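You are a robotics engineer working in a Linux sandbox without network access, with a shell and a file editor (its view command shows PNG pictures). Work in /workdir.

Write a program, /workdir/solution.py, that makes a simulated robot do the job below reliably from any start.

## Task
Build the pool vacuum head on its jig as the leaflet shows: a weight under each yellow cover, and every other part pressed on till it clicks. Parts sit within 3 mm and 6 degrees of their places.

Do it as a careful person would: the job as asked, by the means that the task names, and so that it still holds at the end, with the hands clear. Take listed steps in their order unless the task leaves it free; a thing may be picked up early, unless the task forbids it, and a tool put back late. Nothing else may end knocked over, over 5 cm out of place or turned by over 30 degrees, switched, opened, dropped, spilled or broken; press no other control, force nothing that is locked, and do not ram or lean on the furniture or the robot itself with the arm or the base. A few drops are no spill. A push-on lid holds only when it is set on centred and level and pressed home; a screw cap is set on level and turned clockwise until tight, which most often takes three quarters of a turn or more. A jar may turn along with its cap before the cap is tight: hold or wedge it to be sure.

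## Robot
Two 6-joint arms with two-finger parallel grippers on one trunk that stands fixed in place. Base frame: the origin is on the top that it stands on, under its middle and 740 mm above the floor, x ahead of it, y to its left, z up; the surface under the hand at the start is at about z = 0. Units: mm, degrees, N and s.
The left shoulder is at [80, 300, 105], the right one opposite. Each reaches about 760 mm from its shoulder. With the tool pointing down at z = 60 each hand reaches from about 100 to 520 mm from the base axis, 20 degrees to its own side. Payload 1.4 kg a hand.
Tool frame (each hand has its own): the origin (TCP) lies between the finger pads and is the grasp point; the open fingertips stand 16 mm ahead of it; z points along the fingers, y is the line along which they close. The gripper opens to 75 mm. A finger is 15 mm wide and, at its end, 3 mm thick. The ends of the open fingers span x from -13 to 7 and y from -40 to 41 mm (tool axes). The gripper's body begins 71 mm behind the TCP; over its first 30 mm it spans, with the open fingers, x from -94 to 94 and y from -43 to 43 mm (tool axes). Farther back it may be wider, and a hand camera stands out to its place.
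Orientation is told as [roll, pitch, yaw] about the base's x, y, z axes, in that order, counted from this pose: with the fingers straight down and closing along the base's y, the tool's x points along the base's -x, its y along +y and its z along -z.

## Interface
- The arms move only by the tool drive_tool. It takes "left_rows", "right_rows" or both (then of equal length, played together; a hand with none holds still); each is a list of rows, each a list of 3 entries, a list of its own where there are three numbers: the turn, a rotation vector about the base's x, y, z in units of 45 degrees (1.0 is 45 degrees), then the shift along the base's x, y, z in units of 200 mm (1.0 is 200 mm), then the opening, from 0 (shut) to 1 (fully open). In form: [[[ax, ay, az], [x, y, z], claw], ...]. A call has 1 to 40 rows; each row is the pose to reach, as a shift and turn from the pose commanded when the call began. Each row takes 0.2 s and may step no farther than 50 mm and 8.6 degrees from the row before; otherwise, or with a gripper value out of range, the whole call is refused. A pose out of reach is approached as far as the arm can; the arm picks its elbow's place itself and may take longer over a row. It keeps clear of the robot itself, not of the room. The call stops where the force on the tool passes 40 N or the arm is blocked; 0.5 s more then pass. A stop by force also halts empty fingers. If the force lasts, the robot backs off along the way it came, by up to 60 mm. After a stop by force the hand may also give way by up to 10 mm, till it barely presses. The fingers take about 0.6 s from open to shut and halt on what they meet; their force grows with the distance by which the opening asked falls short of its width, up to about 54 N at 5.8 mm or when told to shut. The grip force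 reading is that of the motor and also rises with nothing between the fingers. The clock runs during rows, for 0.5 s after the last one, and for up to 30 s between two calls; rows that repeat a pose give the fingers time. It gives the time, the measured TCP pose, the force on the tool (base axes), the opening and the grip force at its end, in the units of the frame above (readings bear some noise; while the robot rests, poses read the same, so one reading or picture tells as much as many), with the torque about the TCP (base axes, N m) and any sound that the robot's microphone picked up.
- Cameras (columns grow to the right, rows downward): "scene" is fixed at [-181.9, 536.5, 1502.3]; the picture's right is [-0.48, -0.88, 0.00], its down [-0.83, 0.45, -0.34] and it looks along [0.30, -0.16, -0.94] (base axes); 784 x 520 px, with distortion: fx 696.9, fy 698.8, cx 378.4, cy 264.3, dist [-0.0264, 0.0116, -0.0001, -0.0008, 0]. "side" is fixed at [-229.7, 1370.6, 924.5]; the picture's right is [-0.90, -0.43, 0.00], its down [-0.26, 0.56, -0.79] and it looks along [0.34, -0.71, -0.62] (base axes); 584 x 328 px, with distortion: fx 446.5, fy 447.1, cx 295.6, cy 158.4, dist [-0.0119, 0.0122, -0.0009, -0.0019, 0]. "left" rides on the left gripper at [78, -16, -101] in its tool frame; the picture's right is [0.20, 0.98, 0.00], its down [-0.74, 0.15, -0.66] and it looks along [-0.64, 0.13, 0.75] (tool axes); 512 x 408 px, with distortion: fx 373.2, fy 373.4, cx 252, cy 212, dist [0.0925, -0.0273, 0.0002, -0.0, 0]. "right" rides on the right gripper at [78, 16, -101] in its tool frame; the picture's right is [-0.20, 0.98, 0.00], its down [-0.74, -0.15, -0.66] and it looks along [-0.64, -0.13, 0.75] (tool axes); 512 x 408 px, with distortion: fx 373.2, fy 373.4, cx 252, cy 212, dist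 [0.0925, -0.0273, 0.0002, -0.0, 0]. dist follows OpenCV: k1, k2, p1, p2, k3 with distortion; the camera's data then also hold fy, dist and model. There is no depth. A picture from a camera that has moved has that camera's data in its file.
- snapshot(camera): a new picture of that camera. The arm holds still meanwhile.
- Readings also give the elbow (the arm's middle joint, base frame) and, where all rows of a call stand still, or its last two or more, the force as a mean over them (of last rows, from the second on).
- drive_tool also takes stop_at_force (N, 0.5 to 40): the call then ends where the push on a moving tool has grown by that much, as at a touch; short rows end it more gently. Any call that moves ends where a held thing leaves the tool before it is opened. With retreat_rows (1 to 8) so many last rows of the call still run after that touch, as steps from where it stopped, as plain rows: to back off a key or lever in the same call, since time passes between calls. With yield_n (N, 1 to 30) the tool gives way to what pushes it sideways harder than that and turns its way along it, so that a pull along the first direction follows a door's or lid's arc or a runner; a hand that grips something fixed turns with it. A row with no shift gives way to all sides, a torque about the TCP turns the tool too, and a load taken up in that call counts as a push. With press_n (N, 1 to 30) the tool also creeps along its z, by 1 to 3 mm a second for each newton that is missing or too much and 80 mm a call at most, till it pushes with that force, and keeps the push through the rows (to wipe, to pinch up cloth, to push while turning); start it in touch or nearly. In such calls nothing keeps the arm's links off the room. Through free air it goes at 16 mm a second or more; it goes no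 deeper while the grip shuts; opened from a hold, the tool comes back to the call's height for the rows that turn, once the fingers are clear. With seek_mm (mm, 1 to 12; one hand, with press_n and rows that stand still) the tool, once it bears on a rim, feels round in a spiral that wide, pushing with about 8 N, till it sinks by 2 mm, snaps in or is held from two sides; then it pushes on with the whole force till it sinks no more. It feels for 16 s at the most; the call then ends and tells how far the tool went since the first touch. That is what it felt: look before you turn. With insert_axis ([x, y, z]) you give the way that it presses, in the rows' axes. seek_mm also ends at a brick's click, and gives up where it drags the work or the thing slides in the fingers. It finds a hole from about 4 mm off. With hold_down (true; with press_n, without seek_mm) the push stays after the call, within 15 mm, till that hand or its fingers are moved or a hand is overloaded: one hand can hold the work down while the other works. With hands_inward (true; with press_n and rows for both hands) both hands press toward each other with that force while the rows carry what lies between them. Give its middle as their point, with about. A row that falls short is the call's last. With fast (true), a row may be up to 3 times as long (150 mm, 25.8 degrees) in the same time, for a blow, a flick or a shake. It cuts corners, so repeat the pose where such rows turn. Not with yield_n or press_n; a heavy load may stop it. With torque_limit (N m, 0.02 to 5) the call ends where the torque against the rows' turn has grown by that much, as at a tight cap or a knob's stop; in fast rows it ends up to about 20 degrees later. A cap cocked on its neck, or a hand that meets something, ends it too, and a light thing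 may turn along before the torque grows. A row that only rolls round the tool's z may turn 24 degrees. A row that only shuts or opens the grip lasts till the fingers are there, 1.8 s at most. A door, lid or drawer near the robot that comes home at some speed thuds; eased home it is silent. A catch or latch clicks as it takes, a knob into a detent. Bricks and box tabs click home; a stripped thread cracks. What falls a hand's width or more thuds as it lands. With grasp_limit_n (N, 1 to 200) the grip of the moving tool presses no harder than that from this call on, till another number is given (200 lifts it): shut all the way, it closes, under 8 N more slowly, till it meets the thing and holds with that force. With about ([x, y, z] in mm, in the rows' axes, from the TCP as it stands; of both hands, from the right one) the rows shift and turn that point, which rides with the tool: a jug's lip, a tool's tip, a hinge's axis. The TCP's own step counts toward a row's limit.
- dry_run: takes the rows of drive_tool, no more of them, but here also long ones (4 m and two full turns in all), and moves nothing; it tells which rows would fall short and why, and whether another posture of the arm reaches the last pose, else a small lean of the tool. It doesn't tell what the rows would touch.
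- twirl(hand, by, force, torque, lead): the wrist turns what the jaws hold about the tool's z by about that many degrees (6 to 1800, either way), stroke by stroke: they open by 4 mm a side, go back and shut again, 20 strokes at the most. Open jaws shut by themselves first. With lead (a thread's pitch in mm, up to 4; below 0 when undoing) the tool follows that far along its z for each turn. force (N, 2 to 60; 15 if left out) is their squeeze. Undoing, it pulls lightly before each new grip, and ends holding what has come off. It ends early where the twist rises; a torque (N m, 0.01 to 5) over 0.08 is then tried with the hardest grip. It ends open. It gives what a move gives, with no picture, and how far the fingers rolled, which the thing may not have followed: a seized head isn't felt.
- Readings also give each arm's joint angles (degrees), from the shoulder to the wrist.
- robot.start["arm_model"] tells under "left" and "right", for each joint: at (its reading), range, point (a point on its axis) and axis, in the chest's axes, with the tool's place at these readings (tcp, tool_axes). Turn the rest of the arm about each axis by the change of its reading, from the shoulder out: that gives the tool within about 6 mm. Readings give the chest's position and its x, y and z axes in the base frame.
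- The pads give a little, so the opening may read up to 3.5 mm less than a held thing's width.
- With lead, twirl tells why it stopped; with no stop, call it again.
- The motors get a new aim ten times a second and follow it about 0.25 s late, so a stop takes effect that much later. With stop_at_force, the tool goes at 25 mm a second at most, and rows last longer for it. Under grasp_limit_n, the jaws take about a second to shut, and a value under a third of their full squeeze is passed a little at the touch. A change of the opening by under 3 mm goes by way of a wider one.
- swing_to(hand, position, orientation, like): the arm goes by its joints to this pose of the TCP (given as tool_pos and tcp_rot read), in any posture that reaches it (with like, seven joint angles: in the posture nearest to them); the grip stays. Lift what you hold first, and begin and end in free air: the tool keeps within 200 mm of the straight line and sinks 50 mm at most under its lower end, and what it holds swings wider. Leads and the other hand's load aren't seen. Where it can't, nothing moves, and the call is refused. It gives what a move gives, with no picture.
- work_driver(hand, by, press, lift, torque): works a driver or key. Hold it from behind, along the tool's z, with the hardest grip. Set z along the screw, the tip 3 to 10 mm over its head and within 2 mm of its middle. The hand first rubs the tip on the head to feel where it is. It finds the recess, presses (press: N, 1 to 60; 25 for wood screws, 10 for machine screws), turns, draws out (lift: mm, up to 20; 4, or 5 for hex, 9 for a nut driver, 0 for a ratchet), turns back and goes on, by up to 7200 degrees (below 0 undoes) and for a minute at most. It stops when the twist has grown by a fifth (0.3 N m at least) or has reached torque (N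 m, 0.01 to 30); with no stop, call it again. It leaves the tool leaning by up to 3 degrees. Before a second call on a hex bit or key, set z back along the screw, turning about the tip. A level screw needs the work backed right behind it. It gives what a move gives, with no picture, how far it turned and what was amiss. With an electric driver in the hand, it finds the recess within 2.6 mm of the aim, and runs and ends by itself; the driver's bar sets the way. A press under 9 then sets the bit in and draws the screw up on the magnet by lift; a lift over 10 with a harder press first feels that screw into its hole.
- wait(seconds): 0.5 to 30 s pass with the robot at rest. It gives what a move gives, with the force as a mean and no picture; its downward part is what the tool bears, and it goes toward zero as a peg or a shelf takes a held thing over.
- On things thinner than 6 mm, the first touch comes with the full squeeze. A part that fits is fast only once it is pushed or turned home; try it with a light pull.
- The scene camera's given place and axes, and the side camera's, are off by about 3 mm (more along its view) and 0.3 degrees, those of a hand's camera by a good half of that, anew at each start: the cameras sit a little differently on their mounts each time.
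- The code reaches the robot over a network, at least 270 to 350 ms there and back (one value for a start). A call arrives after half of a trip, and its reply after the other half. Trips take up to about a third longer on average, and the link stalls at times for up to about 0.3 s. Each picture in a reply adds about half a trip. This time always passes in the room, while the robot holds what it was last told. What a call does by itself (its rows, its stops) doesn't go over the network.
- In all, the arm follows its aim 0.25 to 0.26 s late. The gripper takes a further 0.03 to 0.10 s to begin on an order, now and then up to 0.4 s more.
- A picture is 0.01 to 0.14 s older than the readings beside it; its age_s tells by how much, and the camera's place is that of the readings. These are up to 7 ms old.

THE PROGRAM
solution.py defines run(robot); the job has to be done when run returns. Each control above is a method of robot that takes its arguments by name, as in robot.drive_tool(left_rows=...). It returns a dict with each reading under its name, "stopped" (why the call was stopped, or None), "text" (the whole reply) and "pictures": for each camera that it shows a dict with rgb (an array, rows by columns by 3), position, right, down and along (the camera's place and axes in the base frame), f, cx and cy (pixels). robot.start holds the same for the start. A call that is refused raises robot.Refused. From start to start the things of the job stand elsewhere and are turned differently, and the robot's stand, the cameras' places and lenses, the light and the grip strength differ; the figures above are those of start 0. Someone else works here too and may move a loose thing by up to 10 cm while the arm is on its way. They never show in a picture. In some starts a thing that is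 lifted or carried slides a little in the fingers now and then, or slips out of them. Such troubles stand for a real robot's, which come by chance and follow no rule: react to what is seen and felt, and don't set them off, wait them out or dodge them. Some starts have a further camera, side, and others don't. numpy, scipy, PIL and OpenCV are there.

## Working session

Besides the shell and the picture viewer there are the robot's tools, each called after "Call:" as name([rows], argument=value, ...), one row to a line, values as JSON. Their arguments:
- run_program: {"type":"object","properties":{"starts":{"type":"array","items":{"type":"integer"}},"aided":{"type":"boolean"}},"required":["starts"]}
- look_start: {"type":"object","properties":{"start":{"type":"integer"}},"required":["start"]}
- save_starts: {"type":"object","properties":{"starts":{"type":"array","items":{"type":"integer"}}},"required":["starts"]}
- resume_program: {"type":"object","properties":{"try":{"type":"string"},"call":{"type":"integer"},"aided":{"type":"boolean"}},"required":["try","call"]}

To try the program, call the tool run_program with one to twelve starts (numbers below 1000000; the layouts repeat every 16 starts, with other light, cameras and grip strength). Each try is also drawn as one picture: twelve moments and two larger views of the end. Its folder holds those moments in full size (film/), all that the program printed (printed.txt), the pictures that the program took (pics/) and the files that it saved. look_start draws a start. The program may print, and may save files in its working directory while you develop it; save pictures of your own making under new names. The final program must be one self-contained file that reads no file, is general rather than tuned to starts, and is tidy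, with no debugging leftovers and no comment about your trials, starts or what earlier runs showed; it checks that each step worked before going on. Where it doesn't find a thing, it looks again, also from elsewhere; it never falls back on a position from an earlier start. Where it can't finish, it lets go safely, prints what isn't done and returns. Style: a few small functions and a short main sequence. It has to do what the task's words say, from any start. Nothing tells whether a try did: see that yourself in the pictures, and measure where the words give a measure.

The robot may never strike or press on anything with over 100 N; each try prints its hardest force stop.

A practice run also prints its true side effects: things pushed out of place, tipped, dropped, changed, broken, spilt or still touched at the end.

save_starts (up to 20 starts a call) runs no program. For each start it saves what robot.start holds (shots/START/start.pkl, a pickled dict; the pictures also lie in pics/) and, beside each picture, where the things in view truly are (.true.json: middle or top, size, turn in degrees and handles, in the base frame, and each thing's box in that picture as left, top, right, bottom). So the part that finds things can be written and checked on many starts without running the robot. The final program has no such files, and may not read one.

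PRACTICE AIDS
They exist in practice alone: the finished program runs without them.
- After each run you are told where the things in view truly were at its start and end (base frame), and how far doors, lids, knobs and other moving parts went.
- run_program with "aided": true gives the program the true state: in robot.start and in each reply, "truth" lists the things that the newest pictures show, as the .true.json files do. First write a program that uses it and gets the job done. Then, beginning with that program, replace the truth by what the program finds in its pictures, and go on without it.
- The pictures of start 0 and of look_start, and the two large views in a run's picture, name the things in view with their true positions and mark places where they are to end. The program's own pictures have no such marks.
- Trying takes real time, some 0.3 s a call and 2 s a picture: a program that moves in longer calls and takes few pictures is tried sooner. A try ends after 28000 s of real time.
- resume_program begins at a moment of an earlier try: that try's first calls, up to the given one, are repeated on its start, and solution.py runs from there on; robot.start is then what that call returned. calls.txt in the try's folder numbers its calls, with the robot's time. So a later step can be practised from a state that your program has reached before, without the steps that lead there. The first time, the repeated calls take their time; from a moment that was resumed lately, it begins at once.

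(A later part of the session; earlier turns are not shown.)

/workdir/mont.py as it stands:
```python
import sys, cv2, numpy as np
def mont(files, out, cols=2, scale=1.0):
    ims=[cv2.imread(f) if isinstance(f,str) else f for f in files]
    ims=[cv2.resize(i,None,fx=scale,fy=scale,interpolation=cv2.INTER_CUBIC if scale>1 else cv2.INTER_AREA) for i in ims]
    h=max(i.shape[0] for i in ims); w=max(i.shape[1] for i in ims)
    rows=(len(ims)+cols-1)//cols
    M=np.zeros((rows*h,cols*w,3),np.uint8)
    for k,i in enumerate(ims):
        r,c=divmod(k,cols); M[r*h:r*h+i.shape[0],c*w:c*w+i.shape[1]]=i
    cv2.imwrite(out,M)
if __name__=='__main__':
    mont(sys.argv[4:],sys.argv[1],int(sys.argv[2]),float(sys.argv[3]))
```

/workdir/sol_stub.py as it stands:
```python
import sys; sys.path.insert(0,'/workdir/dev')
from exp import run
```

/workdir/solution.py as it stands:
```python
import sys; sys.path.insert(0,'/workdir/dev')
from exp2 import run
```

```bash
cd /workdir; cat src/p7.py
```

```text
# ---------------------------------------------------------------- looking

# x, y, z from the plate's middle, yaw, pitch, roll
PLATE_VIEWS = ((0, -20, 110, 0, 3, 0), (-20, 100, 100, 75, 10, 0), (0, -60, 90, 60, 10, -5), (20, -60, 120, -10, -12, 10),
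               (5, -110, 100, -70, 20, 5), (-10, 20, 100, -75, 22, -4), (0, 130, 100, -50, 15, 0), (10, 60, 80, 20, 10, -12))


def belief_along(frame, X, *spreads):
    """A belief about X whose spreads are given along the axes of another frame."""
    axes = np.kron(np.eye(2), frame[:3, :3].T @ X[:3, :3])
    return axes.T @ belief(*spreads) @ axes


def find_bench(arm):
    """Lifts the arm out of the scene camera's way, and finds the plate and what lies around it."""
    arm.follow([np.r_[arm.joints[0], TUCKED]])
    for lookout in LOOKOUTS * 2:
        arm.follow([lookout])
        camera = arm.look_from('scene')
        plate = find_plate(camera, shift(300, 350, PLATE_TOP), 210)
        plate, score = fit(camera, PLATE, plate, belief(10, 10, .1, .1, .1, 3), [(JIG, plate)], (5, 3, 2))
        if score > .3:
            bench = Bench(camera, plate)
            bench.take_stock(camera, bench.first_picture)
            return bench
    raise Setback('the base plate was not found')


def calibrate(arm, bench):
    """Learns from views of the plate where the hand truly is."""
    sights = []
    for x, y, z, yaw, pitch, roll in PLATE_VIEWS:
        q = arm.calibration.joints(shift(*bench.plate[:3, 3] + [x, y, z]) @ turn(z=yaw) @ turn(y=pitch) @ turn(x=roll) @ DOWN)
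        if leeway(q) < 2 or arm.clearance(q, 75, bench.relief(), 22) < 15:
            continue
        travel(arm, bench, q)
        camera = arm.look()
        for _, finger, _ in fingers(75).solids:
            camera.blind_to(apply(arm.tool, finger.points))
        seen = find_plate(camera, bench.plate, 45)
        seen, score = fit(camera, PLATE, seen, belief(20, 20, 8, 3, 3, 5), [(JIG, seen), *bench.things()], (20, 12, 8, 5, 3, 2))
        if score > .45:
            sights.append((arm.joints, bench.plate @ inv(seen) @ camera.pose))
            arm.calibration = Calibration.solve(sights)
    if len(sights) < 3:
        raise Setback('too few clear views of the plate')


def measure(arm, bench, part):
    """Corrects a loose part's pose by the hand camera: finely if that has seen it there, else by a search."""
    camera, kind = arm.look(), part.kind

    def best_fit(guesses, *spreads):
        fits = [fit(camera, kind.shape, X, belief_along(ORIGIN, X, *spreads), bench.around(X, part), (12, 8, 5, 3, 2)) for X in guesses]
        return max(fits, key=lambda found: found[1] - apart(found[0], part.pose) / 200)

    X, score = part.pose, 0
    if part.measured:
        across = (0, 0), (-4, 0), (4, 0), (0, -4), (0, 4)
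        X, score = best_fit([shift(*camera.pose[:3, :2] @ step) @ part.pose for step in across], 1.2, 1.2, 1.2, 1.5, 1.5, 2)
    if score < .55:
        guesses = [part.pose] + [Y for _, Y in search(camera, kind, part.pose[:3, 3], 18 + kind.shape.radius / 2, bench.ground)[:3]]
        found = best_fit([Y @ turn(z=roll) for Y in guesses for roll in ((0, -35, 35) if kind is HANDLE else (0,))], 10, 10, 3, 4, 4, 10)
        if found[1] > score + .1:
            X, score = found
    if score < (.3 if kind is HANDLE and X[2, 2] < .9 else .33 if part.measured else .43):
        bench.loose.remove(part)
        bench.ghosts += [part] * (part.found is not None)
        raise Setback(f'the {kind.name} is not where it was seen')
    part.pose, part.measured = kind.twin(X, part.pose), True


def face(arm, bench, target, distance):
    """Points the hand camera at a place, if it can."""
    q = viewpoint(arm, bench, target, distance)
    if q is not None:
        arm.opening = 75
        travel(arm, bench, q)
    return q is not None


def inspect(arm, bench, part):
    """Has a close look at a part, unless it had one; tells whether it did."""
    if not part.measured and face(arm, bench, part.pose[:3, 3], 150 + 1.7 * part.kind.shape.radius):
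        measure(arm, bench, part)
        return True
    return False


def sweep(arm, bench, kind):
    """Goes over the bench with the hand camera till a close look shows a part of this kind."""
    for azimuth, radius in product((60, 35, 10, -15, -40, -65, 85), (260, 400, 560)):
        with suppress(Setback):
            if face(arm, bench, apply(BASE @ turn(z=azimuth), [radius, 0, -90]), 320):
                bench.take_stock(arm.look(), wanted=kind)
            if any(inspect(arm, bench, part) for part in bench.parts(kind)):
                return
    bench.ghosts.clear()


def survey(arm, bench):
    """Brings the bench up to date, looking from elsewhere as long as parts are missing."""
    travel(arm, bench, LOOKOUTS[0])
    camera = arm.look_from('scene')
    bench.forget_moved(camera)
    bench.take_stock(camera, bench.first_picture)
    if any(map(bench.missing, KINDS)):
        travel(arm, bench, LOOKOUTS[1])
        bench.take_stock(arm.look_from('scene'))
    kind, _ = bench.vacant()[0]
    if not bench.parts(kind):
        sweep(arm, bench, kind)
    for part in bench.loose:
        if part.kind is HANDLE or bench.on_plate(part):
            inspect(arm, bench, part)


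def choose(arm, bench, kind, seat):
    """The next move. Before it takes a roundabout way or gives up, it has a close look at the parts in question."""
    while bench.parts(kind):
        move = next_move(arm, bench, kind, seat)
        hindered = move.cost > CRAMPED or not (move.part.kind is kind or bench.astray(move.part))
        doubtful = [move.part, *bench.parts(kind)] if hindered else [] if move.stop is None else [move.part]
        if not any(inspect(arm, bench, part) for part in doubtful):
            if move.cost == np.inf:
                raise Setback(f'no way to take a {kind.name} to its seat')
            return move
    raise Setback(f'no {kind.name} found')


def sight_held(arm, bench, camera):
    """Corrects the held part's pose, as it may have slid in the fingers; tells whether it is seen well."""
    held, tool = arm.held, arm.tool
    shape, scenery = held.kind.shape, bench.around(tool)

    def fit_slid(x, z, swing):
        X = tool @ shift(x, 0, z + 11) @ turn(y=swing) @ shift(z=-11) @ held.pose
        return fit(camera, shape, X, belief_along(tool, X, 5, 1.2, 5, 2.5, 8, 2.5), scenery, (12, 8, 5, 3, 2))

    X = tool @ held.pose
    X, score = fit(camera, shape, X, belief_along(tool, X, .7, .7, .5, .7, .5, .7), scenery, (5, 3, 2))
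    slides = product((0, -9, 9), (0, -7, 7), (0, -16, 16)) if score < .5 else [(0, 0, 0)]
    slid = max((fit_slid(*slide) for slide in slides), key=lambda found: found[1])
    if slid[1] > score + .08:
        X, score = slid
    if score > .3:
        held.pose = inv(tool) @ X
    return score > .3


def sight_plate(bench, camera, kind, X):
    """The plate's pose in a picture that also shows a part at X, and how well it fits."""
    return fit(camera, PLATE, bench.plate, belief(4, 4, 3, 1, 1, 1.5), [(kind.shape, X), *bench.around(X)[1:]], (12, 8, 5, 3, 2))


def seen_seated(arm, bench, part, seat):
    """Whether the hand camera shows a part in its seat."""
    camera = arm.look()
    X, score = fit(camera, part.kind.shape, part.pose, belief(4, 4, 3, 4, 4, 4), bench.around(part.pose, part))
    seat = sight_plate(bench, camera, part.kind, X)[0] @ seat
    return score > .3 and apart(X, seat) < 2.6 and angle(part.kind.twin(X, seat), seat) < (6 if part.kind.clicks else 3.5)


def review(arm, bench):
    """If fewer catches were heard to take than parts are fitted, those that two looks show out of their seats count as loose."""
    fitted = [part for part in bench.seated if part.kind.clicks]
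    for part in fitted if arm.catches < len(fitted) else []:
        if all(face(arm, bench, part.pose[:3, 3], distance) and not seen_seated(arm, bench, part, inv(bench.plate) @ part.pose)
               for distance in (170, 220)):
            bench.seated.remove(part)
            bench.loose.append(part)
    arm.catches = sum(part.kind.clicks for part in bench.seated)


def sight_seat(arm, bench):
    """Finds the held part and the plate in one picture; corrects the one's pose and gives the other's."""
    camera = arm.look()
    seen = sight_held(arm, bench, camera)
    plate, score = sight_plate(bench, camera, arm.held.kind, arm.tool @ arm.held.pose)
    if not seen or score < .3:
        raise Setback(f'the {arm.held.kind.name} or its seat is not seen well')
    return plate


# ---------------------------------------------------------------- handling

def hover(arm, bench, tool):
    arm.purpose = [tool]
    travel(arm, bench, raised(arm.calibration.joints(tool), HOVER))


def widest_opening(arm, relief, tool, width):
    q, openings = arm.calibration.joints(tool), np.minimum(width + np.array([24, 16, 8, 5]), 75)
    return next((opening for margin in (2, 0) for opening in openings[:3] if arm.clearance(q, opening, relief, margin) > 0), openings[3])


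def prepare(arm, bench, move):
    """Plans a move anew for the part as it is known now, and sets the opening. Near the arm's base, the drive has to agree."""
    for _ in range(20):
        move = best_pick(arm, bench, move.part, move.onward, move.stops)
        if move.cost == np.inf:
            break
        arm.opening = widest_opening(arm, bench.relief(move.part), move.tool, move.width)
        q = arm.calibration.joints(move.tool)
        if apart(move.tool, BASE) > 210 or arm.allowed([raised(q, 150), raised(q, HOVER), q]):
            return move
        bench.shunned.append(move.tool)
    raise Setback(f'the {move.part.kind.name} cannot be taken as it lies')


def pick(arm, bench, move):
    """Takes a part after two looks at it, and gives the move as it turned out."""
    part, name = move.part, move.part.kind.name
    move = prepare(arm, bench, move)
    if (move.tool @ MOUNT)[2, 2] < -.53:
        hover(arm, bench, move.tool)
        measure(arm, bench, part)
    else:
        inspect(arm, bench, part)
    move = prepare(arm, bench, move)
    hover(arm, bench, move.tool)
    grip = inv(part.pose) @ move.tool
    over = apply(part.pose, part.kind.shape.points)[:, 2].max() + 8 - apply(move.tool, [0, 0, 16])[2]
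    for _ in range(2):
        arm.settle(shift(z=over) @ part.pose @ grip, 1)
        before = part.pose
        measure(arm, bench, part)
        if apart(before, part.pose) > 15 or angle(before, part.pose) > 20:
            raise Setback(f'the {name} lies otherwise than it seemed')
        if apart(before, part.pose) < 4:
            break
    arm.settle(shift(z=over) @ part.pose @ grip, 1)
    if norm(arm.settle(part.pose @ grip)) > 4:
        raise Setback(f'the fingers do not get down beside the {name}')
    arm.set_jaws(*np.arange(arm.opening - 4, move.grip.width - 4, -4), 0)
    bench.loose.remove(part)
    if not move.grip.width - 5 < arm.gap < move.width + 4:
        raise Setback(f'the fingers missed the {name}')
    pose = inv(arm.tool) @ skewed(part.pose, move.skew, arm.tool)
    arm.held, arm.held_width = Part(part.kind, shift(y=(inv(move.grip.pose) - pose)[1, 3]) @ pose), arm.gap
    arm.move(shift(z=HOVER) @ arm.tool)
    return move


def landing(arm, bench, poses, steadiness=0):
    """The best tool pose that brings the held part to one of these poses; steadiness favours the present turn."""
    twins = arm.held.kind.twins[::3 if len(poses) > 1 and len(arm.held.kind.twins) > 4 else 1]
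    tools = (np.array(poses)[:, None] @ twins @ inv(arm.held.pose)).reshape(-1, 4, 4)
    relief = bench.relief()
    roomy, brushing = (effort(arm, bench, relief, tools, min(arm.gap, 70), tolerance) for tolerance in (0, 3))
    costs = np.minimum(roomy, brushing + 15) + steadiness * angle(tools, arm.tool)
    if not np.isfinite(costs).any():
        raise Setback(f'the {arm.held.kind.name} cannot be placed as it is held')
    return tools[costs.argmin()]


def lower(arm, goal, height, lag):
    """Goes down from a height over the goal till a click, or till the hand stays this far behind; gives the height aimed at."""
    while not arm.clicked and height > -12:
        height -= 1.5
        miss = arm.move(shift(z=height) @ goal)
        if -miss[2] > lag:
            break
        if height > arm.held.kind.entry:
            arm.lead += np.clip(.7 * miss, -1, 1) * [1, 1, .5]
    return height


def wiggle(arm):
    """Feels round in a small spiral, so that a part that bears on a rim slips in."""
    arm.play([shift(k / 9 * np.cos(k), k / 9 * np.sin(k)) @ arm.command for k in range(1, 23)] + [arm.command])


def let_go(arm, bench):
    """Opens gently and rises; gives the part that was left."""
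    part, arm.held = Part(arm.held.kind, arm.tool @ arm.held.pose), None
    arm.set_jaws(arm.gap - 1, arm.gap + 3, widest_opening(arm, bench.relief(), arm.tool, arm.gap + 2))
    arm.move(shift(z=HOVER) @ arm.tool)
    return part


def put_down(arm, bench, poses):
    hover(arm, bench, landing(arm, bench, poses))
    sight_held(arm, bench, arm.look())
    goal = landing(arm, bench, poses, .1)
    if angle(goal, arm.tool) > 10 or apart(goal, arm.tool) > HOVER + 20:
        hover(arm, bench, goal)
    arm.settle(shift(z=7) @ goal, 1)
    arm.clicked = False
    arm.move(shift(z=lower(arm, goal, 7, 1.8) + 1.5) @ goal)
    bench.loose.append(let_go(arm, bench))


def line_up(arm, bench, seat):
    """Brings the held part just over its seat till two looks agree; gives the tool pose that seats it."""
    plate = sight_seat(arm, bench)
    goal = plate @ inv(bench.plate) @ landing(arm, bench, [bench.plate @ seat], .1)
    if angle(goal, arm.tool) > 10:
        hover(arm, bench, goal)
    for _ in range(4):
        arm.settle(shift(z=arm.held.kind.entry + 7) @ goal, 1)
        goals = sight_seat(arm, bench) @ seat @ arm.held.kind.twins @ inv(arm.held.pose)
        before, goal = goal, goals[angle(goals, goal).argmin()]
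        if norm((goal - before)[:2, 3]) < 1.5 and angle(goal, before) < 2.5:
            break
    return goal


def press_home(arm, goal):
    """Lowers the held part into its seat, rim by rim; tells whether it clicked or, if it has no catch, sank."""
    kind = arm.held.kind
    arm.clicked, height = False, kind.entry + 7
    for _ in range(3):
        height = lower(arm, goal, height, 2.8 if kind.clicks else 2)
        if not arm.clicked:
            wiggle(arm)
        *off, proud = (arm.tool - goal)[:3, 3]
        if arm.clicked or proud < 9 or proud > height + 2:
            break
    if not kind.clicks:
        return proud < 2.6 and norm(off) < 3
    lower(arm, goal, height, 7 if proud < 9 else 4)
    return arm.clicked


def insert(arm, bench, seat):
    kind = arm.held.kind
    hover(arm, bench, landing(arm, bench, [bench.plate @ seat]))
    for _ in range(3):
        goal = line_up(arm, bench, seat)
        if press_home(arm, goal):
            arm.move(shift(z=-2 if kind.clicks else 0) @ arm.tool)
            part = let_go(arm, bench)
            if not (arm.clicked if kind.clicks else seen_seated(arm, bench, part, seat)):
                bench.loose.append(part)
                raise Setback(f'the {kind.name} does not sit in its seat')
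            bench.seated.append(Part(kind, bench.plate @ seat))
            return
        arm.move(shift(z=kind.entry + 15) @ goal)
    raise Setback(f'the {kind.name} does not go home')


def recover(arm, bench):
    """Lifts the hand, and puts down what it holds: steadily if it can, else as it hangs."""
    bench.shunned += arm.purpose
    with suppress(Setback):
        if not arm.held and not arm.opening:
            arm.set_jaws(arm.gap + 10)
        arm.move(shift(z=HOVER) @ arm.tool)
    with suppress(Setback):
        if arm.held:
            put_down(arm, bench, bench.resting_poses(arm.held.kind))
    with suppress(Setback):
        if arm.held:
            kind, hanging = arm.held.kind, DOWN @ shift(*-arm.held.pose[:3, 3]) @ arm.held.pose
            put_down(arm, bench, [spot @ shift(z=kind.height(hanging) + 8) @ hanging for spot in bench.free_spots(kind)])


# ---------------------------------------------------------------- the job

def advance(arm, bench):
    """One move: a part to the next seat, or to the table on its way there."""
    if arm.held:
        raise Setback(f'the {arm.held.kind.name} is still in the hand')
    arm.purpose = []
    survey(arm, bench)
    kind, seat = bench.vacant()[0]
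    move = pick(arm, bench, choose(arm, bench, kind, bench.plate @ seat))
    if move.stop is None:
        insert(arm, bench, seat)
        review(arm, bench)
    else:
        put_down(arm, bench, [move.stop])


def assemble(arm, bench):
    """Goes on till all seats are filled, or thirty moves in a row have filled none."""
    best = idle = 0
    while bench.vacant() and idle < 30:
        try:
            advance(arm, bench)
        except Setback as why:
            print(f'Trying again: {why}.')
            recover(arm, bench)
        best, idle = (len(bench.seated), 0) if len(bench.seated) > best else (best, idle + 1)


def run(robot):
    arm = Arm(robot)
    try:
        bench = find_bench(arm)
        calibrate(arm, bench)
    except Setback as why:
        print(f'Nothing is built: {why}.')
        return
    assemble(arm, bench)
    with suppress(Setback):
        travel(arm, bench, LOOKOUTS[0])
    left = Counter(kind.name for kind, _ in bench.vacant())
    print('Not fitted: ' + ', '.join(f'{count} x {name}' for name, count in left.items()) if left else 'The vacuum head is built.')
```

```bash
cd /workdir; cat src/p3.py src/p4.py; cat dev/exp.py dev/lib.py dev/spy.py dev/res.py dev/res_extra.py dev/res.txt; cat dev/exp2.py; cat lg.py
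```

```text
# ---------------------------------------------------------------- cameras, and fitting a shape's edges to a picture

def white_balanced(rgb):
    logs = np.log(rgb[::4, ::4].reshape(-1, 3) + 10)
    casts = logs - logs.mean(1, keepdims=True)
    greys = casts[(np.ptp(casts, axis=1) < .25) & (logs.min(1) > np.log(90)) & (logs.max(1) < np.log(255))]
    return rgb / np.exp(np.median(np.r_[greys, np.zeros((500, 3), np.float32)], 0))


class Camera:
    """A picture with its lens and pose. Screens are known things in view; blind pixels show nothing of use."""

    def __init__(self, picture):
        self.rgb = white_balanced(picture['rgb'].astype(np.float32))
        self.smooth = cv2.GaussianBlur(self.rgb, (0, 0), .6)
        self.focal = np.array([picture['f'], picture.get('fy', picture['f'])])
        self.centre = np.array([picture['cx'], picture['cy']])
        self.dist = np.array(picture.get('dist', np.zeros(5)), float)
        self.pose = shift(*picture['position'])
        self.pose[:3, :3] = Rotation.from_matrix(np.c_[picture['right'], picture['down'], picture['along']]).as_matrix()
        self.level = np.median(np.log(self.rgb + 10))
        self.screens, self.blind = [], np.zeros(self.rgb.shape[:2], np.uint8)

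    @property
    def eye(self):
        return self.pose[:3, 3]

    def project(self, points):
        local = (points - self.eye) @ self.pose[:3, :3]
        x = np.clip(local[..., :2] / np.maximum(local[..., 2:], 1), -1.2, 1.2)
        r2, xy = (x ** 2).sum(-1, keepdims=True), x[..., :1] * x[..., 1:]
        k1, k2, p1, p2, k3 = self.dist
        x = x * (1 + r2 * (k1 + r2 * (k2 + r2 * k3))) + 2 * xy * [p1, p2] + (r2 + 2 * x ** 2) * [p2, p1]
        return x * self.focal + self.centre

    def colours(self, pixels, image=None):
        image = self.smooth if image is None else image
        return cv2.remap(image, pixels.astype(np.float32), None, cv2.INTER_LINEAR, borderMode=cv2.BORDER_REPLICATE)

    def shows(self, points):
        pixels = self.project(points).round().astype(int)
        inner = np.clip(pixels, 4, np.subtract(self.blind.shape[::-1], 5))
        return (pixels == inner).all(-1) & (self.blind[inner[..., 1], inner[..., 0]] == 0)

    def blind_to(self, points):
        cv2.fillConvexPoly(self.blind, cv2.convexHull(self.project(points).round().astype(np.int32)), 1)


@dataclass
class Edges:
    """Visible edge points of a shape, with the colour step to expect across each."""
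    points: np.ndarray
    along: np.ndarray
    steps: np.ndarray
    grey: np.ndarray


def visible_edges(camera, shape, X, others, bold):
    points, vectors = apply(X, shape.edges[:, 0]), shape.edges[:, 1:] @ X[:3, :3].T
    rays = unit(points - camera.eye)
    slope, facing_a, facing_b = (vectors * rays[:, None]).sum(2).T
    sharp = (vectors[:, 1] * vectors[:, 2]).sum(1) < .85
    keep = np.flatnonzero((sharp | (facing_a * facing_b < 0)) & (abs(slope) < .95) & camera.shows(points))
    rays, distance = rays[keep], norm(points[keep] - camera.eye, axis=1)
    aside = unit(np.cross(rays, vectors[keep, 0])) * 1.2 / camera.focal[0]
    traced = trace([(shape, X), *others, *camera.screens], camera.eye, unit(np.r_[rays + aside, rays - aside]))
    depth, colour, paint, which = [a.reshape(2, len(keep), *a.shape[1:]) for a in traced]
    colour *= np.where(depth > distance + 2.5, .8, 1)[..., None]
    step = colour[0] - colour[1]
    grey = np.isin(paint, (WHITE, STEEL, METAL, TABLE)).all(0)
    step = np.where((grey & (paint[0] != paint[1]))[:, None], np.copysign(30, step[:, :1]), step)
    step -= step.mean(1, keepdims=True) * ((paint[0] == YELLOW) != (paint[1] == YELLOW))[:, None]
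    slack = np.where(sharp[keep], 3, 12) + distance * .012
    good = (depth.min(0) > distance - slack) & ((abs(depth - distance) < slack) & (which == 0)).any(0) & (norm(step, axis=1) > 15)
    if bold:
        good &= (paint != BLUE).any(0)
    return Edges(shape.edges[keep[good], 0], shape.edges[keep[good], 1], unit(step[good]), grey[good])


def seek_edges(camera, edges, X, reach):
    """Looks across each edge point for its step; gives the normals, the offsets found and their weights."""
    points = apply(X, edges.points)
    pixels = camera.project(points)
    normals = unit(camera.project(points + .1 * unit(np.cross(points - camera.eye, edges.along @ X[:3, :3].T))) - pixels)
    offsets = np.arange(-reach - 2, reach + 3)
    across = pixels[:, None] + offsets[:, None] * normals[:, None]
    profile = sum(camera.colours(across + side * normals[:, None, ::-1] * [1, -1]) for side in (-1.5, 0, 1.5)) / 3
    profile = (profile * edges.steps[:, None]).sum(2)
    rise = profile[:, 2:] - profile[:, :-2]
    rise = np.where(edges.grey[:, None], np.maximum(rise, -.7 * rise), rise)
    before, at, after, offsets = rise[:, :-2], rise[:, 1:-1], rise[:, 2:], offsets[2:-2]
    merit = np.where((at >= before) & (at > after) & (at > 3), np.sqrt(abs(at)) * np.exp(-.8 * (offsets / reach) ** 2), 0)
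    best = np.arange(len(points)), merit.argmax(1)
    before, at, after, found = before[best], at[best], after[best], merit[best] > 0
    fine = np.where(found, .5 * (before - after) / np.minimum(before - 2 * at + after, -1e-6), 0)
    return normals, offsets[best[1]] + fine, np.clip(at / 25, 0, 1) * found


def fit(camera, shape, X, prior, others=(), reaches=(8, 5, 3, 2), anchor=None):
    """Refines the pose X, held to the anchor by the prior; also gives the share of edges that agree."""
    anchor = X if anchor is None else anchor
    for reach in reaches:
        edges = visible_edges(camera, shape, X, others, bold=reach > 4)
        if len(edges.points) < 12:
            return X, 0
        for _ in range(3):
            normals, offsets, weights = seek_edges(camera, edges, X, reach)
            found = camera.project(apply(X, edges.points)) + offsets[:, None] * normals
            for _ in range(3):
                points = apply(X, edges.points)
                error = ((found - camera.project(points)) * normals).sum(1)
                local = (points - camera.eye) @ camera.pose[:3, :3]
                pull = np.c_[normals, -(normals * local[:, :2]).sum(1) / local[:, 2]] * camera.focal[0] / local[:, 2:]
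                pull = pull @ camera.pose[:3, :3].T @ X[:3, :3]
                slopes = np.c_[pull, np.radians(np.cross(edges.points, pull))]
                weighted = slopes.T * .3 * weights / (1 + (4 * error / reach) ** 2)
                X = X @ nudge(np.linalg.solve(weighted @ slopes + prior, weighted @ error - prior @ twist(inv(anchor) @ X)))
    _, offsets, weights = seek_edges(camera, edges, X, 2)
    return X, np.mean(weights * (abs(offsets) < 1.2))


# ---------------------------------------------------------------- finding parts in a picture

GRAIN = 1.6  # mm to a pixel of the patches that are compared


def tints(rgb):
    """Log brightness, warmth, and how yellow and how otherwise coloured each pixel is."""
    red, green, blue = np.moveaxis(np.log(rgb + 10), -1, 0)
    warmth = red - blue
    yellow = np.clip((np.minimum(warmth, warmth - 2.2 * (red - green)) - .45) / .3, 0, 1)
    return (red + green + blue) / 3, warmth, yellow, np.clip((abs(warmth + .04) - .22) / .14, 0, 1) * (1 - yellow)


def contours(rgb):
    """Four channels that tell the direction of edges, with and without their sign, whatever the light."""
    light, warmth, yellow, coloured = tints(rgb)
    light, warmth = [cv2.Sobel(a, -1, 1, 0) / 8 + 1j * cv2.Sobel(a, -1, 0, 1) / 8 for a in (light, warmth / 2)]
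    signed = .7 * light / np.hypot(abs(light), .06) * (1 - cv2.dilate(yellow + coloured, np.ones((3, 3))))
    plain = (light ** 2 + warmth ** 2) / (abs(light) ** 2 + abs(warmth) ** 2 + .04 ** 2)
    return np.array([signed.real, signed.imag, plain.real, plain.imag], np.float32)


def sight_lines(azimuth, elevation, distance, reach):
    """A square of vectors from the eye, across the line of sight."""
    steps = np.arange(-int(reach / GRAIN), int(reach / GRAIN) + 1) * GRAIN
    axes = (turn(z=azimuth) @ turn(y=elevation))[:3, :3].T
    return axes[0] * distance - steps[:, None] * axes[1] - steps[:, None, None] * axes[2]


def tone(rgb, level):
    """How much brighter than the bench each grey pixel is; yellow counts as bright."""
    light, _, yellow, coloured = tints(rgb)
    return np.clip(light - level, -1, .5) * (1 - yellow - coloured) + yellow


def picture_of(shape, X, eye, lines):
    """How a shape would look along these lines, with its contact shadow: the layers that likeness compares."""
    _, colour, _, which = trace([(shape, X)], eye, unit(lines.reshape(-1, 3)))
    inside = (which == 0).reshape(lines.shape[:2]).astype(np.float32)
    rgb = colour.reshape(lines.shape) * (1 - .45 * cv2.GaussianBlur(inside, (0, 0), 3) * (1 - inside))[..., None]
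    rgb = cv2.GaussianBlur(rgb.astype(np.float32), (0, 0), .7)
    lines, tones, around = contours(rgb), tone(rgb, tints(PAINT[TABLE])[0]), cv2.dilate(inside, np.ones((5, 5)))
    return np.array([*lines, (lines ** 2).sum(0), around, tones, tones ** 2, cv2.dilate(around, np.ones((7, 7))),
                     inside / (inside.sum() + 1)], np.float16)


@lru_cache(maxsize=30)
def templates(kind, elevation, distance):
    lines = sight_lines(0, elevation, distance, kind.shape.radius * distance / (distance - kind.shape.radius / 2) + 7)
    eye = -lines[len(lines) // 2, len(lines) // 2]
    poses = [(index, turn(z=yaw) @ rest) for index, (rest, yaws) in enumerate(kind.rests) for yaw in yaws]
    return poses, np.array([picture_of(kind.shape, X, eye, lines) for _, X in poses])


def bearing(camera, point):
    """Azimuth, elevation and distance of the line of sight to a point."""
    line = point - camera.eye
    return np.degrees(np.arctan2(line[1], line[0])), np.degrees(np.arcsin(-unit(line)[2])), norm(line)


def evidence_of(camera, kind, lines):
    """What the camera shows along these lines, as spectra of the layers that likeness compares."""
    distance = norm(lines, axis=2).min()
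    blur = .4 * GRAIN * camera.focal[0] / distance
    rgb = camera.colours(camera.project(camera.eye + lines), cv2.GaussianBlur(camera.rgb, (0, 0), blur) if blur > .5 else camera.rgb)
    clear = trace(camera.screens, camera.eye, unit(lines.reshape(-1, 3)))[0].reshape(rgb.shape[:2]) > distance + 30
    seen = cv2.erode((clear & camera.shows(camera.eye + lines)).astype(np.float32), np.ones((3, 3)))
    light, _, yellow, coloured = tints(rgb)
    bench = light[(seen > 0) & (yellow + coloured < .1)]
    level = np.median(np.r_[bench, np.full(max(1, light.size // 2 - len(bench)), camera.level)])
    found, tones = contours(cv2.GaussianBlur(rgb, (0, 0), .5)) * seen, tone(rgb, level) * seen
    wrong = cv2.erode(1 - yellow if kind is COVER else yellow + coloured, np.ones((4, 4))) * seen
    layers = np.array([*found, seen, (found ** 2).sum(0), tones, seen, tones ** 2, wrong], np.float32)
    return fft.rfft2(layers, [fft.next_fast_len(len(lines), True)] * 2)


def likeness(evidence, picture, places):
    """How well a picture matches the evidence at each place of a square; 1 is perfect."""
    size, picture = [evidence.shape[1]] * 2, picture.astype(np.float32)
    products = evidence * fft.rfft2(picture, size).conj()
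    sums = fft.irfft2(np.r_[[products[:4].sum(0)], products[4:]], size)[:, :places, :places]
    shared, expected, present, shared_tone, expected_tone, present_tone, miscoloured = sums
    least, least_tone = .7 * picture[[4, 7]].sum((1, 2))
    expected = np.maximum(expected, least)
    outline = shared / np.sqrt(expected * np.maximum(present, expected))
    return .6 * outline + .8 * shared_tone / (np.maximum(expected_tone, least_tone) + present_tone) - .8 * miscoloured


def search(camera, kind, point, reach, ground):
    """(likeness, pose) of the best place near a point for each way the kind can lie, best first."""
    azimuth, elevation, distance = bearing(camera, point)
    poses, pictures = templates(kind, 8 * round(elevation / 8), min(1.3 ** round(np.log(distance) / np.log(1.3)), 1000))
    margin = pictures.shape[-1] // 2
    lines = sight_lines(azimuth, elevation, distance, reach + margin * GRAIN)
    evidence, found = evidence_of(camera, kind, lines), []
    for (rest, X), picture in zip(poses, pictures):
        scores = likeness(evidence, picture, len(lines) - 2 * margin)
        row, column = np.unravel_index(scores.argmax(), scores.shape)
        line, spot, X = lines[row + margin, column + margin], point, turn(z=azimuth) @ X
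        corners = apply(X, kind.shape.points)
        foot = corners[corners[:, 2] < corners[:, 2].min() + 3].mean(0)
        for _ in range(2):
            spot = camera.eye + line * (ground.at(spot + foot) + kind.height(X) - camera.eye[2]) / min(line[2], -1)
        found.append((scores.max() - .05 * bool(rest), shift(*spot) @ X))
    return sorted(found, key=lambda item: -item[0])


def top_view(camera, plate, z, step=4):
    """Points of the bench on a level grid, their colours and which of them are seen."""
    x, y = np.meshgrid(np.arange(-30, plate[0, 3] + 375, step), np.arange(-230, plate[1, 3] + 570, step), indexing='ij')
    points = np.dstack([x, y, np.full(x.shape, z)])
    return points, camera.colours(camera.project(points)), camera.shows(points)


def change(before, camera, points):
    """How much two pictures differ at each point of a grid, and where both show it."""
    old, new = (np.log(one.colours(one.project(points)) + 10) - one.level for one in (before, camera))
    seen = before.shows(points) & camera.shows(points)
    return abs(new - old).mean(-1) * seen, seen


def changed(before, camera, part):
    """Whether two pictures differ at a part's place; None where they do not both show it."""
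    differences, seen = change(before, camera, apply(part.pose, np.r_[part.kind.shape.points, part.kind.shape.points / 2])[None])
    return differences.sum() > .06 * seen.sum() if seen.mean() > .4 else None


def spots(camera, plate, before):
    """(point, kinds) of whatever stands out as yellow, bright or dark, or is new since an earlier picture."""
    points, rgb, seen = top_view(camera, plate, 15)
    light, _, yellow, coloured = tints(rgb)
    grey = ((1 - yellow - coloured) * seen).astype(np.float32)
    usual = np.median(np.r_[light[grey > .9], camera.level])
    level = usual + cv2.GaussianBlur((light - usual).clip(-.3, .3) * grey, (0, 0), 14) / (cv2.GaussianBlur(grey, (0, 0), 14) + .05)
    contrast = (light - level) * grey
    novelty, _ = change(before or camera, camera, points)
    for sign, size, least, kinds in ((yellow * seen, 3, .3, [COVER]), (contrast, 1.5, .07, [WHEEL, CUFF]),
                                         (-contrast, 2, .09, [WEIGHT]), (-contrast, 2.5, .2, [HANDLE]), (novelty, 3, .1, KINDS)):
        sign = cv2.GaussianBlur(np.maximum(sign, 0).astype(np.float32), (0, 0), size)
        peaks = (sign >= cv2.dilate(sign, np.ones((11, 11)))) & (sign > least)
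        yield from ((point, kinds) for point in points[peaks])


def detect(camera, plate, ground, kinds, before):
    """Everything in the picture that could be a part of these kinds; the likelier if an earlier picture lacks it."""
    for point, likely in spots(camera, plate, before):
        for kind in likely:
            if kind in kinds:
                score, X = search(camera, kind, point, .8 * kind.shape.radius + 6, ground)[0]
                part = Part(kind, X, score, found=X, picture=before and camera)
                if before and score > .35 and changed(before, camera, part):
                    part.likeness += .2
                yield part


def overlap(camera, a, b):
    """Whether either part covers the other's middle in the picture."""
    return any(cv2.pointPolygonTest(cv2.convexHull(camera.project(apply(one.pose, one.kind.shape.points)).astype(np.float32)),
                                    camera.project(other.pose[:3, 3]).tolist(), False) >= 0 for one, other in ((a, b), (b, a)))


def find_plate(camera, guess, reach):
    """Places the plate by its blue outline, within a reach of a guess, and then by its edges."""
    steps = np.arange(-reach - 210, reach + 210, 3) + 1.5
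    grid = np.stack(np.meshgrid(steps, steps, [0], indexing='ij'), -1)[:, :, 0]
    inner = grid[reach // 3:-reach // 3, reach // 3:-reach // 3]
    outline = ((abs(inner) < [90, 180, 1]).all(2) & (norm(inner[:, :, None, :2] - np.array([*WINDOWS, RING]), axis=3).min(2) > 12))
    best = []
    for yaw in range(-15, 16, 2):
        points = apply(guess @ turn(z=yaw), grid)
        blue = ((tints(camera.colours(camera.project(points)))[1] < -.4) - .5) * camera.shows(points)
        scores = cv2.matchTemplate(blue.astype(np.float32), outline.astype(np.float32) - .5, cv2.TM_CCORR)
        offset = np.multiply(np.unravel_index(scores.argmax(), scores.shape), 3) - reach
        best.append((scores.max(), guess @ turn(z=yaw) @ shift(*offset)))
    return max(best, key=lambda item: item[0])[1]


def find_flat(camera, shape, guess):
    """Places something that lies on the table near a guess."""
    fits = [fit(camera, shape, guess @ shift(x, y), belief(20, 20, .1, .1, .1, 4), reaches=(10, 6, 4, 3, 2))
            for x, y in product((0, -18, 18), repeat=2)]
    return max(fits, key=lambda found: found[1] - apart(found[0], guess) / 500)[0]
exec(open('/workdir/dev/lib.py').read())
exec(open('/workdir/dev/spy.py').read())
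import glob
for f in sorted(glob.glob('/workdir/src/p[1-9].py')): exec(compile(open(f).read(),f,'exec'))
import sys,pickle,time,json;sys.path.insert(0,'/workdir')
from mont import mont
np.set_printoptions(precision=2,suppress=True,linewidth=170)
def draw(cam,shape,X,others=(),z=2,im=None,crop=0):
    if im is None: im=cv2.resize(cam.rgb[...,::-1].clip(0,255).astype(np.uint8),None,fx=z,fy=z,interpolation=cv2.INTER_CUBIC)
    E=visible_edges(cam,shape,X,others,False)
    if len(E.points):
        _,e,w=seek_edges(cam,E,X,2)
        for p,g in zip((cam.project(apply(X,E.points))+.5)*z-.5,(w>.2)&(abs(e)<1.2)): cv2.circle(im,tuple((p*16).astype(int).tolist()),12,(0,255,0) if g else (0,0,255),-1,cv2.LINE_AA,4)
    if crop: im=cv2.getRectSubPix(im,(crop*z,crop*z),tuple((cam.project(X[:3,3])*z).tolist()))
    return im
# development harness: logs every step, keeps the pictures and the winning fits
import traceback,builtins
_G=globals();_S=dict(fits=[],n=0,t=0,cam=None,truth=None)
def _log(*a): builtins.print(*a,file=_S['f'],flush=True)
def print(*a): _log('!!',*a);builtins.print('%.0fs'%_S['t'],*a) if not str(a[0]).startswith('Trying') else 0
def _wrap(name,after=None,before=None):
    f=_G[name]
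    def g(*a,**k):
        if before: before(*a,**k)
        _S['fits']=[] if name in('measure','sight_held','seen_seated') else _S['fits'];r=None
        try: r=f(*a,**k);return r
        finally:
            if after: after(r,*a,**k)
    _G[name]=g
_fit=fit
def fit(camera,shape,X,prior,others=(),*a,**k):
    r=_fit(camera,shape,X,prior,others,*a,**k);_S['fits'].append((camera,shape,X,r[0],r[1],others))
    if shape is PLATE and _S.get('cal'): _S['calfits'].append('%.2f'%r[1])
    return r
def _name(sh): return next((k for k,v in _G.items() if v is sh or getattr(v,'shape',0) is sh and isinstance(v,Kind)),None)
def _shown(tag,arm):
    im=None;o=[];keep=[]
    for sh in dict.fromkeys(f[1] for f in _S['fits']):
        F=[f for f in _S['fits'] if f[1] is sh];c,_,X0,X,sc,others=max(F,key=lambda f:f[4])
        if tag in('seat','held') and sh is not PLATE:
            c,_,X0,X,sc,others=min(F,key=lambda f:abs(f[3]-arm.tool@arm.held.pose).sum());o+=['(%.2f %.2f)'%(F[0][4],max(f[4] for f in F[1:]))]
        im=draw(c,sh,X,others,im=im,z=1);keep.append((_name(sh),F[0][2],X,[(_name(s),Y) for s,Y in others]))
        o+=['%.2f/%d'%(sc,len(F)),(X-F[0][2])[:3,3].round(1),twist(X@inv(F[0][2]))[3:].round(1)]
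    if im is not None: cv2.imwrite('f%04d_%s.jpg'%(_S['n'],tag),im);pickle.dump((c.pose,arm.tool,arm.gap,keep),open('f%04d.pkl'%_S['n'],'wb'))
    _log('  #%d'%_S['n'],tag,*o)
_wrap('measure',lambda r,arm,b,p,*a:_shown('m_'+p.kind.name[:3],arm))
_wrap('sight_held',lambda r,arm,b,c:_shown('held',arm) if not b.on_plate(Part(arm.held.kind,arm.tool@arm.held.pose)) else 0)
_wrap('sight_seat',lambda r,arm,b:_shown('seat',arm))
_wrap('seen_seated',lambda r,arm,b,p,s:(_shown('check',arm),r or _log('   not seated',p.kind.name,s[:3,3].round())))
_wrap('calibrate',lambda r,arm,b:(_S.update(cal=0),_log('cal',*_S['calfits'],twist(inv(BASE)@arm.calibration.stand@BASE),arm.calibration.offsets)),lambda *a:_S.update(cal=1,calfits=[]))
_wrap('survey',lambda r,arm,b:_log('%.0fs cpu %.0f call %d survey'%(_S['t'],time.process_time(),_S['n']),[b.missing(k) for k in KINDS],'seated',len(b.seated)))
def _mv(m): return None if m is None else '%s at %s like %.2f cost %.0f w %d skew %s q %s stop %s'%(m.part.kind.name,m.part.pose[:3,3].round(),m.part.likeness,m.cost,m.grip.width,m.skew.round(),inverse(m.tool).round(),None if m.stop is None else (m.stop[:3,3].round(),m.stop[2,:3].round(1)))
def _dump(arm,b):
    P=lambda L:[(KINDS.index(p.kind),p.pose,p.likeness,p.measured) for p in L]
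    pickle.dump(dict(plate=b.plate,boards=[X for _,X in b.fixtures[2:]],leaflet=b.leaflet[1],loose=P(b.loose),seated=P(b.seated),shunned=b.shunned,cal=vars(arm.calibration),reading=arm.reading,gap=arm.gap,
        held=arm.held and P([arm.held])),open('b%04d.pkl'%_S['n'],'wb'))
_wrap('recover',None,_dump);_wrap('next_move',None,lambda arm,b,*a:_dump(arm,b))
_wrap('inspect',lambda r,arm,b,p:r is not False and _log('   inspected',p.kind.name,p.pose[:3,3].round(),'q',arm.joints.round()))
_ts=Bench.take_stock
def _t(self,*a):
    old=self.loose[:];_ts(self,*a);new=[p for p in self.loose if p not in old]
    if new: _log('   found',*['%s %s %.2f;'%(p.kind.name[:3],p.pose[:3,3].round().astype(int),p.likeness) for p in new])
Bench.take_stock=_t
_wrap('next_move',lambda r,*a:_log(' plan',_mv(r)))
_wrap('pick',lambda r,arm,*a:_log(' picked',_mv(r),'gap',arm.gap))
_wrap('press_home',lambda r,arm,g:_log(' pressed',arm.held and arm.held.kind.name,r,(arm.tool-g)[:3,3].round(1),'lead',arm.lead.round(1),'lags',*_S['lags']),lambda *a:_S.update(lags=[]))
_wrap('put_down',lambda r,arm,*a:_log(' put down lags',*_S['lags']),lambda *a:_S.update(lags=[]))
_wrap('review',None,lambda arm,b:arm.catches!=sum(p.kind.clicks for p in b.seated) and _log('   REVIEW',arm.catches,len(b.seated)))
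_wrap('press_home',lambda *a:_S.update(press=0),lambda *a:_S.update(press=1))
_wrap('wiggle',lambda *a:_S['lags'].append('W'))
_move=Arm.move;_S['lags']=[]
def _m(self,*a,**k):
    c=self.clicked;r=_move(self,*a,**k);_S['lags'].append('%.1f'%-r[2]+('*' if self.clicked and not c else ''));return r
Arm.move=_m
_look=Arm.look
def _l(self):
    n,b=_S['n'],self.reading;c=_look(self)
    if _S['n']>n+1: _log('  look x%d moved %.1f %.1f'%(_S['n']-n,apart(b,self.reading),angle(b,self.reading)))
    return c
Arm.look=_l
class _Robot:
    def __init__(s,r): s.r=r;s.start=r.start;s.Refused=r.Refused
    def drive_tool(s,**k):
        _S['n']+=1;r=s.r.drive_tool(**k);_S['t']=r['time'];_S['last']=r
        x={a:v for a,v in r.items() if not a.startswith(('left_','right_','chest','left joints','right joints','stopped in','stops so far')) and a not in('text','time','truth','pictures') and v and (v!='snap' or not _S.get('press'))}
        F=norm(r['left_ft_force'])
        if x or F>25: _log('  call',_S['n'],x,'F',r['left_ft_force'],'at',r['left_tool_pos'])
        return r
    def dry_run(s,**k):
        _S['n']+=1;r=s.r.dry_run(**k);_log('  dry',_S['n'],len(k['left_rows']),r['text'][:170]);return r
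    def snapshot(s,**k):
        _S['n']+=1;r=s.r.snapshot(**k)
        if r.get('heard'): _log('  snapshot',_S['n'],'heard',r['heard'])
        return r
_run=run
def run(robot):
    _S['f']=open('out.txt','w');t0=time.time()
    try: _run(_Robot(robot))
    except Exception: _log(traceback.format_exc());raise
    finally: _log('real',time.strftime('%H:%M:%S',time.gmtime(t0)),time.strftime('%H:%M:%S'))
# resume from a dump: dev/res.txt holds "RUN CALL"
exec(open('/workdir/dev/lib.py').read())
exec(open('/workdir/dev/spy.py').read())
import os
def _run(robot):
    r,n=open('/workdir/dev/res.txt').read().split()[:2];here=os.getcwd();os.chdir('/workdir');H={};exec(open('dev/h.py').read(),H)
    d=H['dump_at'](r,int(n));first=H['callpic'](r,min(int(l.split()[0]) for l in open(f'runs/{r}/calls.txt') if 'snapshot' in l));os.chdir(here)
    arm=Arm(robot) if 'left_tcp_rot' in robot.start else None
    if arm is None:
        robot.start=robot.r.wait(seconds=.5);arm=Arm(robot)
    vars(arm.calibration).update(d['cal']);arm.opening=min(75,arm.gap)
    b=Bench.__new__(Bench);b.plate=d['plate'];b.leaflet=(LEAFLET,d['leaflet'])
    b.fixtures=[(PLATE,b.plate),(JIG,b.plate),(RACK,d['boards'][0]),(NEST,d['boards'][1])]
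    b.ground=Relief(b.fixtures);b.room=Relief([b.leaflet,(WALL,b.plate),(ROBOT,ORIGIN)],b.ground)
    P=lambda L:[Part(KINDS[k],X,l,X,m) for k,X,l,m in L]
    b.loose,b.seated,b.ghosts,b.shunned,b.first_picture=P(d['loose']),P(d['seated']),[],[],Camera(first)
    exec(open('/workdir/dev/res_extra.py').read(),globals(),dict(arm=arm,bench=b))
part=max(bench.parts(WHEEL),key=lambda p:apart(p.pose,BASE))
m=plan(arm,bench,[part],bench.plate@bench.vacant()[0][1]);_log(_mv(m),WHEEL.grips.index(m.grip),(inv(part.pose)@m.tool).round(2))
_sj=arm.set_jaws
def sj(*o,arm=arm,_sj=_sj):
    arm.look()
    for x in (42,36,30): _sj(x,x);arm.look();_log('gap',arm.gap)
    _sj(0,0);arm.look();_log('gap',arm.gap)
arm.set_jaws=sj
try: pick(arm,bench,m)
except Setback as e: _log(e);arm.move(shift(z=20)@arm.tool);arm.look();_log(arm.gap);arm.move(shift(z=40)@arm.tool);arm.look();_log(arm.gap)
024_start49 606
exec(open('/workdir/dev/lib.py').read())
exec(open('/workdir/dev/spy.py').read())
def _run(robot):
    arm=Arm(robot);bench=find_bench(arm);calibrate(arm,bench);survey(arm,bench)
    h=bench.parts(HANDLE)[0]
    m=pick(arm,bench,plan(arm,bench,[h],bench.plate@shift(*HANDLE.seats[0]),aside=True));put_down(arm,bench,[m.stop])
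    survey(arm,bench)
    part=max(bench.parts(WHEEL),key=lambda p:apart(p.pose,BASE));inspect(arm,bench,part)
    part=min(bench.parts(WHEEL),key=lambda p:apart(p.pose,shift(641,647)));inspect(arm,bench,part)
    _dump(arm,bench);_log('dump',_S['n'])
import sys,re,glob
# compact log: only unusual lines, repeats dropped
for a in sys.argv[1:]:
    f=glob.glob('runs/'+a.replace(':','_start')+'/out.txt')[0];print('==',f);seen={};last='';n=0
    for l in open(f):
        l=l.rstrip()
        if l.startswith('  #'): last=l
        m=re.match(r'(\d+)s cpu \d+ call (\d+)',l)
        if m: n=m.group(2);continue
        if l.startswith(' plan'): plan=l
        if re.match(r'  #|cal |real|   inspected| picked| put down| plan| pressed .* True|  look',l) or l.startswith('   found') and l.count(';')>10: continue
        if 'Trying' in l: l=f'{l[17:90]} <{n}> | {last[2:42]} | '+re.sub(r' like \S+| skew \[ ?-?0\. +-?0\. +-?0\.\]|array|\.(?=[ \],])','',plan[6:] if 'plan' in dir() else '')[:120]
        l=l.replace("left hand out of reach, approached as far as the arm can","short").replace("(the readings are from after the stop); the commanded pose is now the measured one","")
        key=re.sub(r'[-\d. ]+','',l)[:45];seen[key]=seen.get(key,0)+1
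        if seen[key]<=4: print(l[:250])
    print({k[:30]:v for k,v in seen.items() if v>4})
```

```bash
cd /workdir; cp -r src src_bak5; echo "026_start49 52" > dev/res.txt; printf "import sys; sys.path.insert(0,'/workdir/dev')\nfrom res import run\n" > solution.py; tail -5 runs/026_start49/out.txt; tail -3 runs/026_start49/calls.txt; ls runs | tail -5
```

```text
   inspected wheel [622. 706.  17.] q [-43.  47.  69.  16.  75. 107.]
  #52 m_whe 0.87/4 [ 0.5  0.2 -2. ] [ 0.4  4.8 -5.9]
   inspected wheel [637. 644.  17.] q [-47.  46.  64.  30.  48.  97.]
dump 52
real 05:20:30 05:22:29
50 143.3 s snapshot
51 146.2 s drive_tool
52 146.6 s snapshot
024_start60
024_start61
024_start67
025_start49
026_start49
```

Call:
resume_program(try="026_start49", call=52)

```text
start 49: the program ran to its end; ended at 193 s after 19 calls; force stops 0; side effects: vh wheel is still touched; picture: runs/027_start49/film.png
truly, at the start (base frame, mm): steel weight middle [345.0, 104.0, 7.0], turned -78.0 degrees; steel weight middle [444.0, 87.0, 7.0], turned 134.0 degrees; steel weight middle [593.0, -37.0, 7.0], turned -98.0 degrees; steel weight middle [207.0, 47.0, 7.0], turned 53.0 degrees; vacuum wheel middle [625.0, 711.0, 18.0], turned 72.0 degrees; vacuum wheel middle [360.0, 683.0, 27.0], turned 105.0 degrees; vacuum wheel middle [490.0, 818.0, 18.0], turned -71.0 degrees; vacuum wheel middle [372.0, 584.0, 18.0], turned 158.0 degrees; vacuum wheel middle [213.0, 610.0, 18.0], turned -125.0 degrees; vacuum wheel middle [641.0, 647.0, 18.0], turned -1.0 degrees; vacuum wheel middle [391.0, 826.0, 18.0], turned 148.0 degrees; vacuum wheel middle [478.0, 477.0, 18.0], turned -104.0 degrees; weight cover middle [364.0, -46.0, 9.0], turned -28.0 degrees;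 weight cover middle [470.0, 190.0, 9.0], turned -93.0 degrees; weight cover middle [469.0, 317.0, 9.0], turned 167.0 degrees; weight cover middle [451.0, -43.0, 9.0], turned -91.0 degrees
truly, at the end (base frame, mm): steel weight middle [345.0, 104.0, 7.0], turned -78.0 degrees; steel weight middle [444.0, 87.0, 7.0], turned 134.0 degrees; steel weight middle [593.0, -37.0, 7.0], turned -98.0 degrees; steel weight middle [207.0, 47.0, 7.0], turned 53.0 degrees; vacuum wheel middle [618.0, 706.0, 58.0], turned 77.0 degrees; vacuum wheel middle [360.0, 683.0, 27.0], turned 105.0 degrees; vacuum wheel middle [490.0, 818.0, 18.0], turned -71.0 degrees; vacuum wheel middle [372.0, 584.0, 18.0], turned 158.0 degrees; vacuum wheel middle [213.0, 610.0, 18.0], turned -125.0 degrees; vacuum wheel middle [641.0, 647.0, 18.0], turned -1.0 degrees; vacuum wheel middle [391.0, 826.0, 18.0], turned 148.0 degrees; vacuum wheel middle [478.0, 477.0, 18.0], turned -104.0 degrees; weight cover middle [364.0, -46.0, 9.0], turned -28.0 degrees; weight cover middle [470.0, 190.0, 9.0], turned -93.0 degrees; weight cover middle [469.0, 317.0, 9.0], turned 167.0 degrees; weight cover middle [451.0, -43.0, 9.0], turned -91.0 degrees
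```

```bash
cd /workdir; cat runs/027_start49/out.txt | cut -c1-260; ls runs/027_start49 runs/027_start49/pics | head -60; cat fv.py
```

```text
wheel at [622. 706.  17.] like 0.65 cost 50 w 30 skew [ 0. -0.  0.] q [-36.  63.  47.  16.  91.   8.] stop (array([294.,   1.,  19.]), array([0., 0., 1.])) 157 [[ 0.22  0.86 -0.45 13.11]
 [ 0.48 -0.5  -0.72 13.24]
 [-0.85 -0.06 -0.53  5.25]
 [ 0.    0.    0.    1.  ]]
  look x2 moved 1.5 0.3
  #5 m_whe 0.77/5 [0.9 1.8 1.2] [-0.9  0.4  0.2]
gap 42.1
gap 35.9
gap 30.0
gap 27.6
 picked wheel at [623. 708.  18.] like 0.65 cost 50 w 30 skew [ 0. -0.  0.] q [-36.  63.  47.  16.  91.   8.] stop (array([294.,   1.,  19.]), array([0., 0., 1.])) gap 27.6
real 05:32:36 05:33:25
runs/027_start49:
calls.txt
f0005.pkl
f0005_m_whe.jpg
film
film.png
out.txt
pics
printed.txt
solution.py

runs/027_start49/pics:
068_left.json
068_left.png
073_left.json
073_left.png
074_left.json
074_left.png
079_left.json
079_left.png
082_left.json
082_left.png
084_left.json
084_left.png
086_left.json
086_left.png
088_left.json
088_left.png
import sys,glob
from mont import mont
import cv2
ims=[];run=None
for a in sys.argv[2:]:
    if not a.isdigit(): run=glob.glob('runs/'+a.replace(':','_start'))[0];continue
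    im=cv2.imread(glob.glob(f'{run}/f{int(a):04d}_*')[0])[:340,50:470].copy();cv2.putText(im,a,(5,18),0,.6,(0,0,255),2);ims.append(im)
mont(ims,'v/a.png',int(sys.argv[1]),1)
```

```bash
cd /workdir; python -c "
from mont import mont;import cv2,glob
ims=[cv2.imread(f) for f in sorted(glob.glob('runs/027_start49/pics/*_left.png'))[2:]]
mont(ims,'v/a.png',3,.7)"; cp sol_stub.py solution.py
```

```text
(no output)
```

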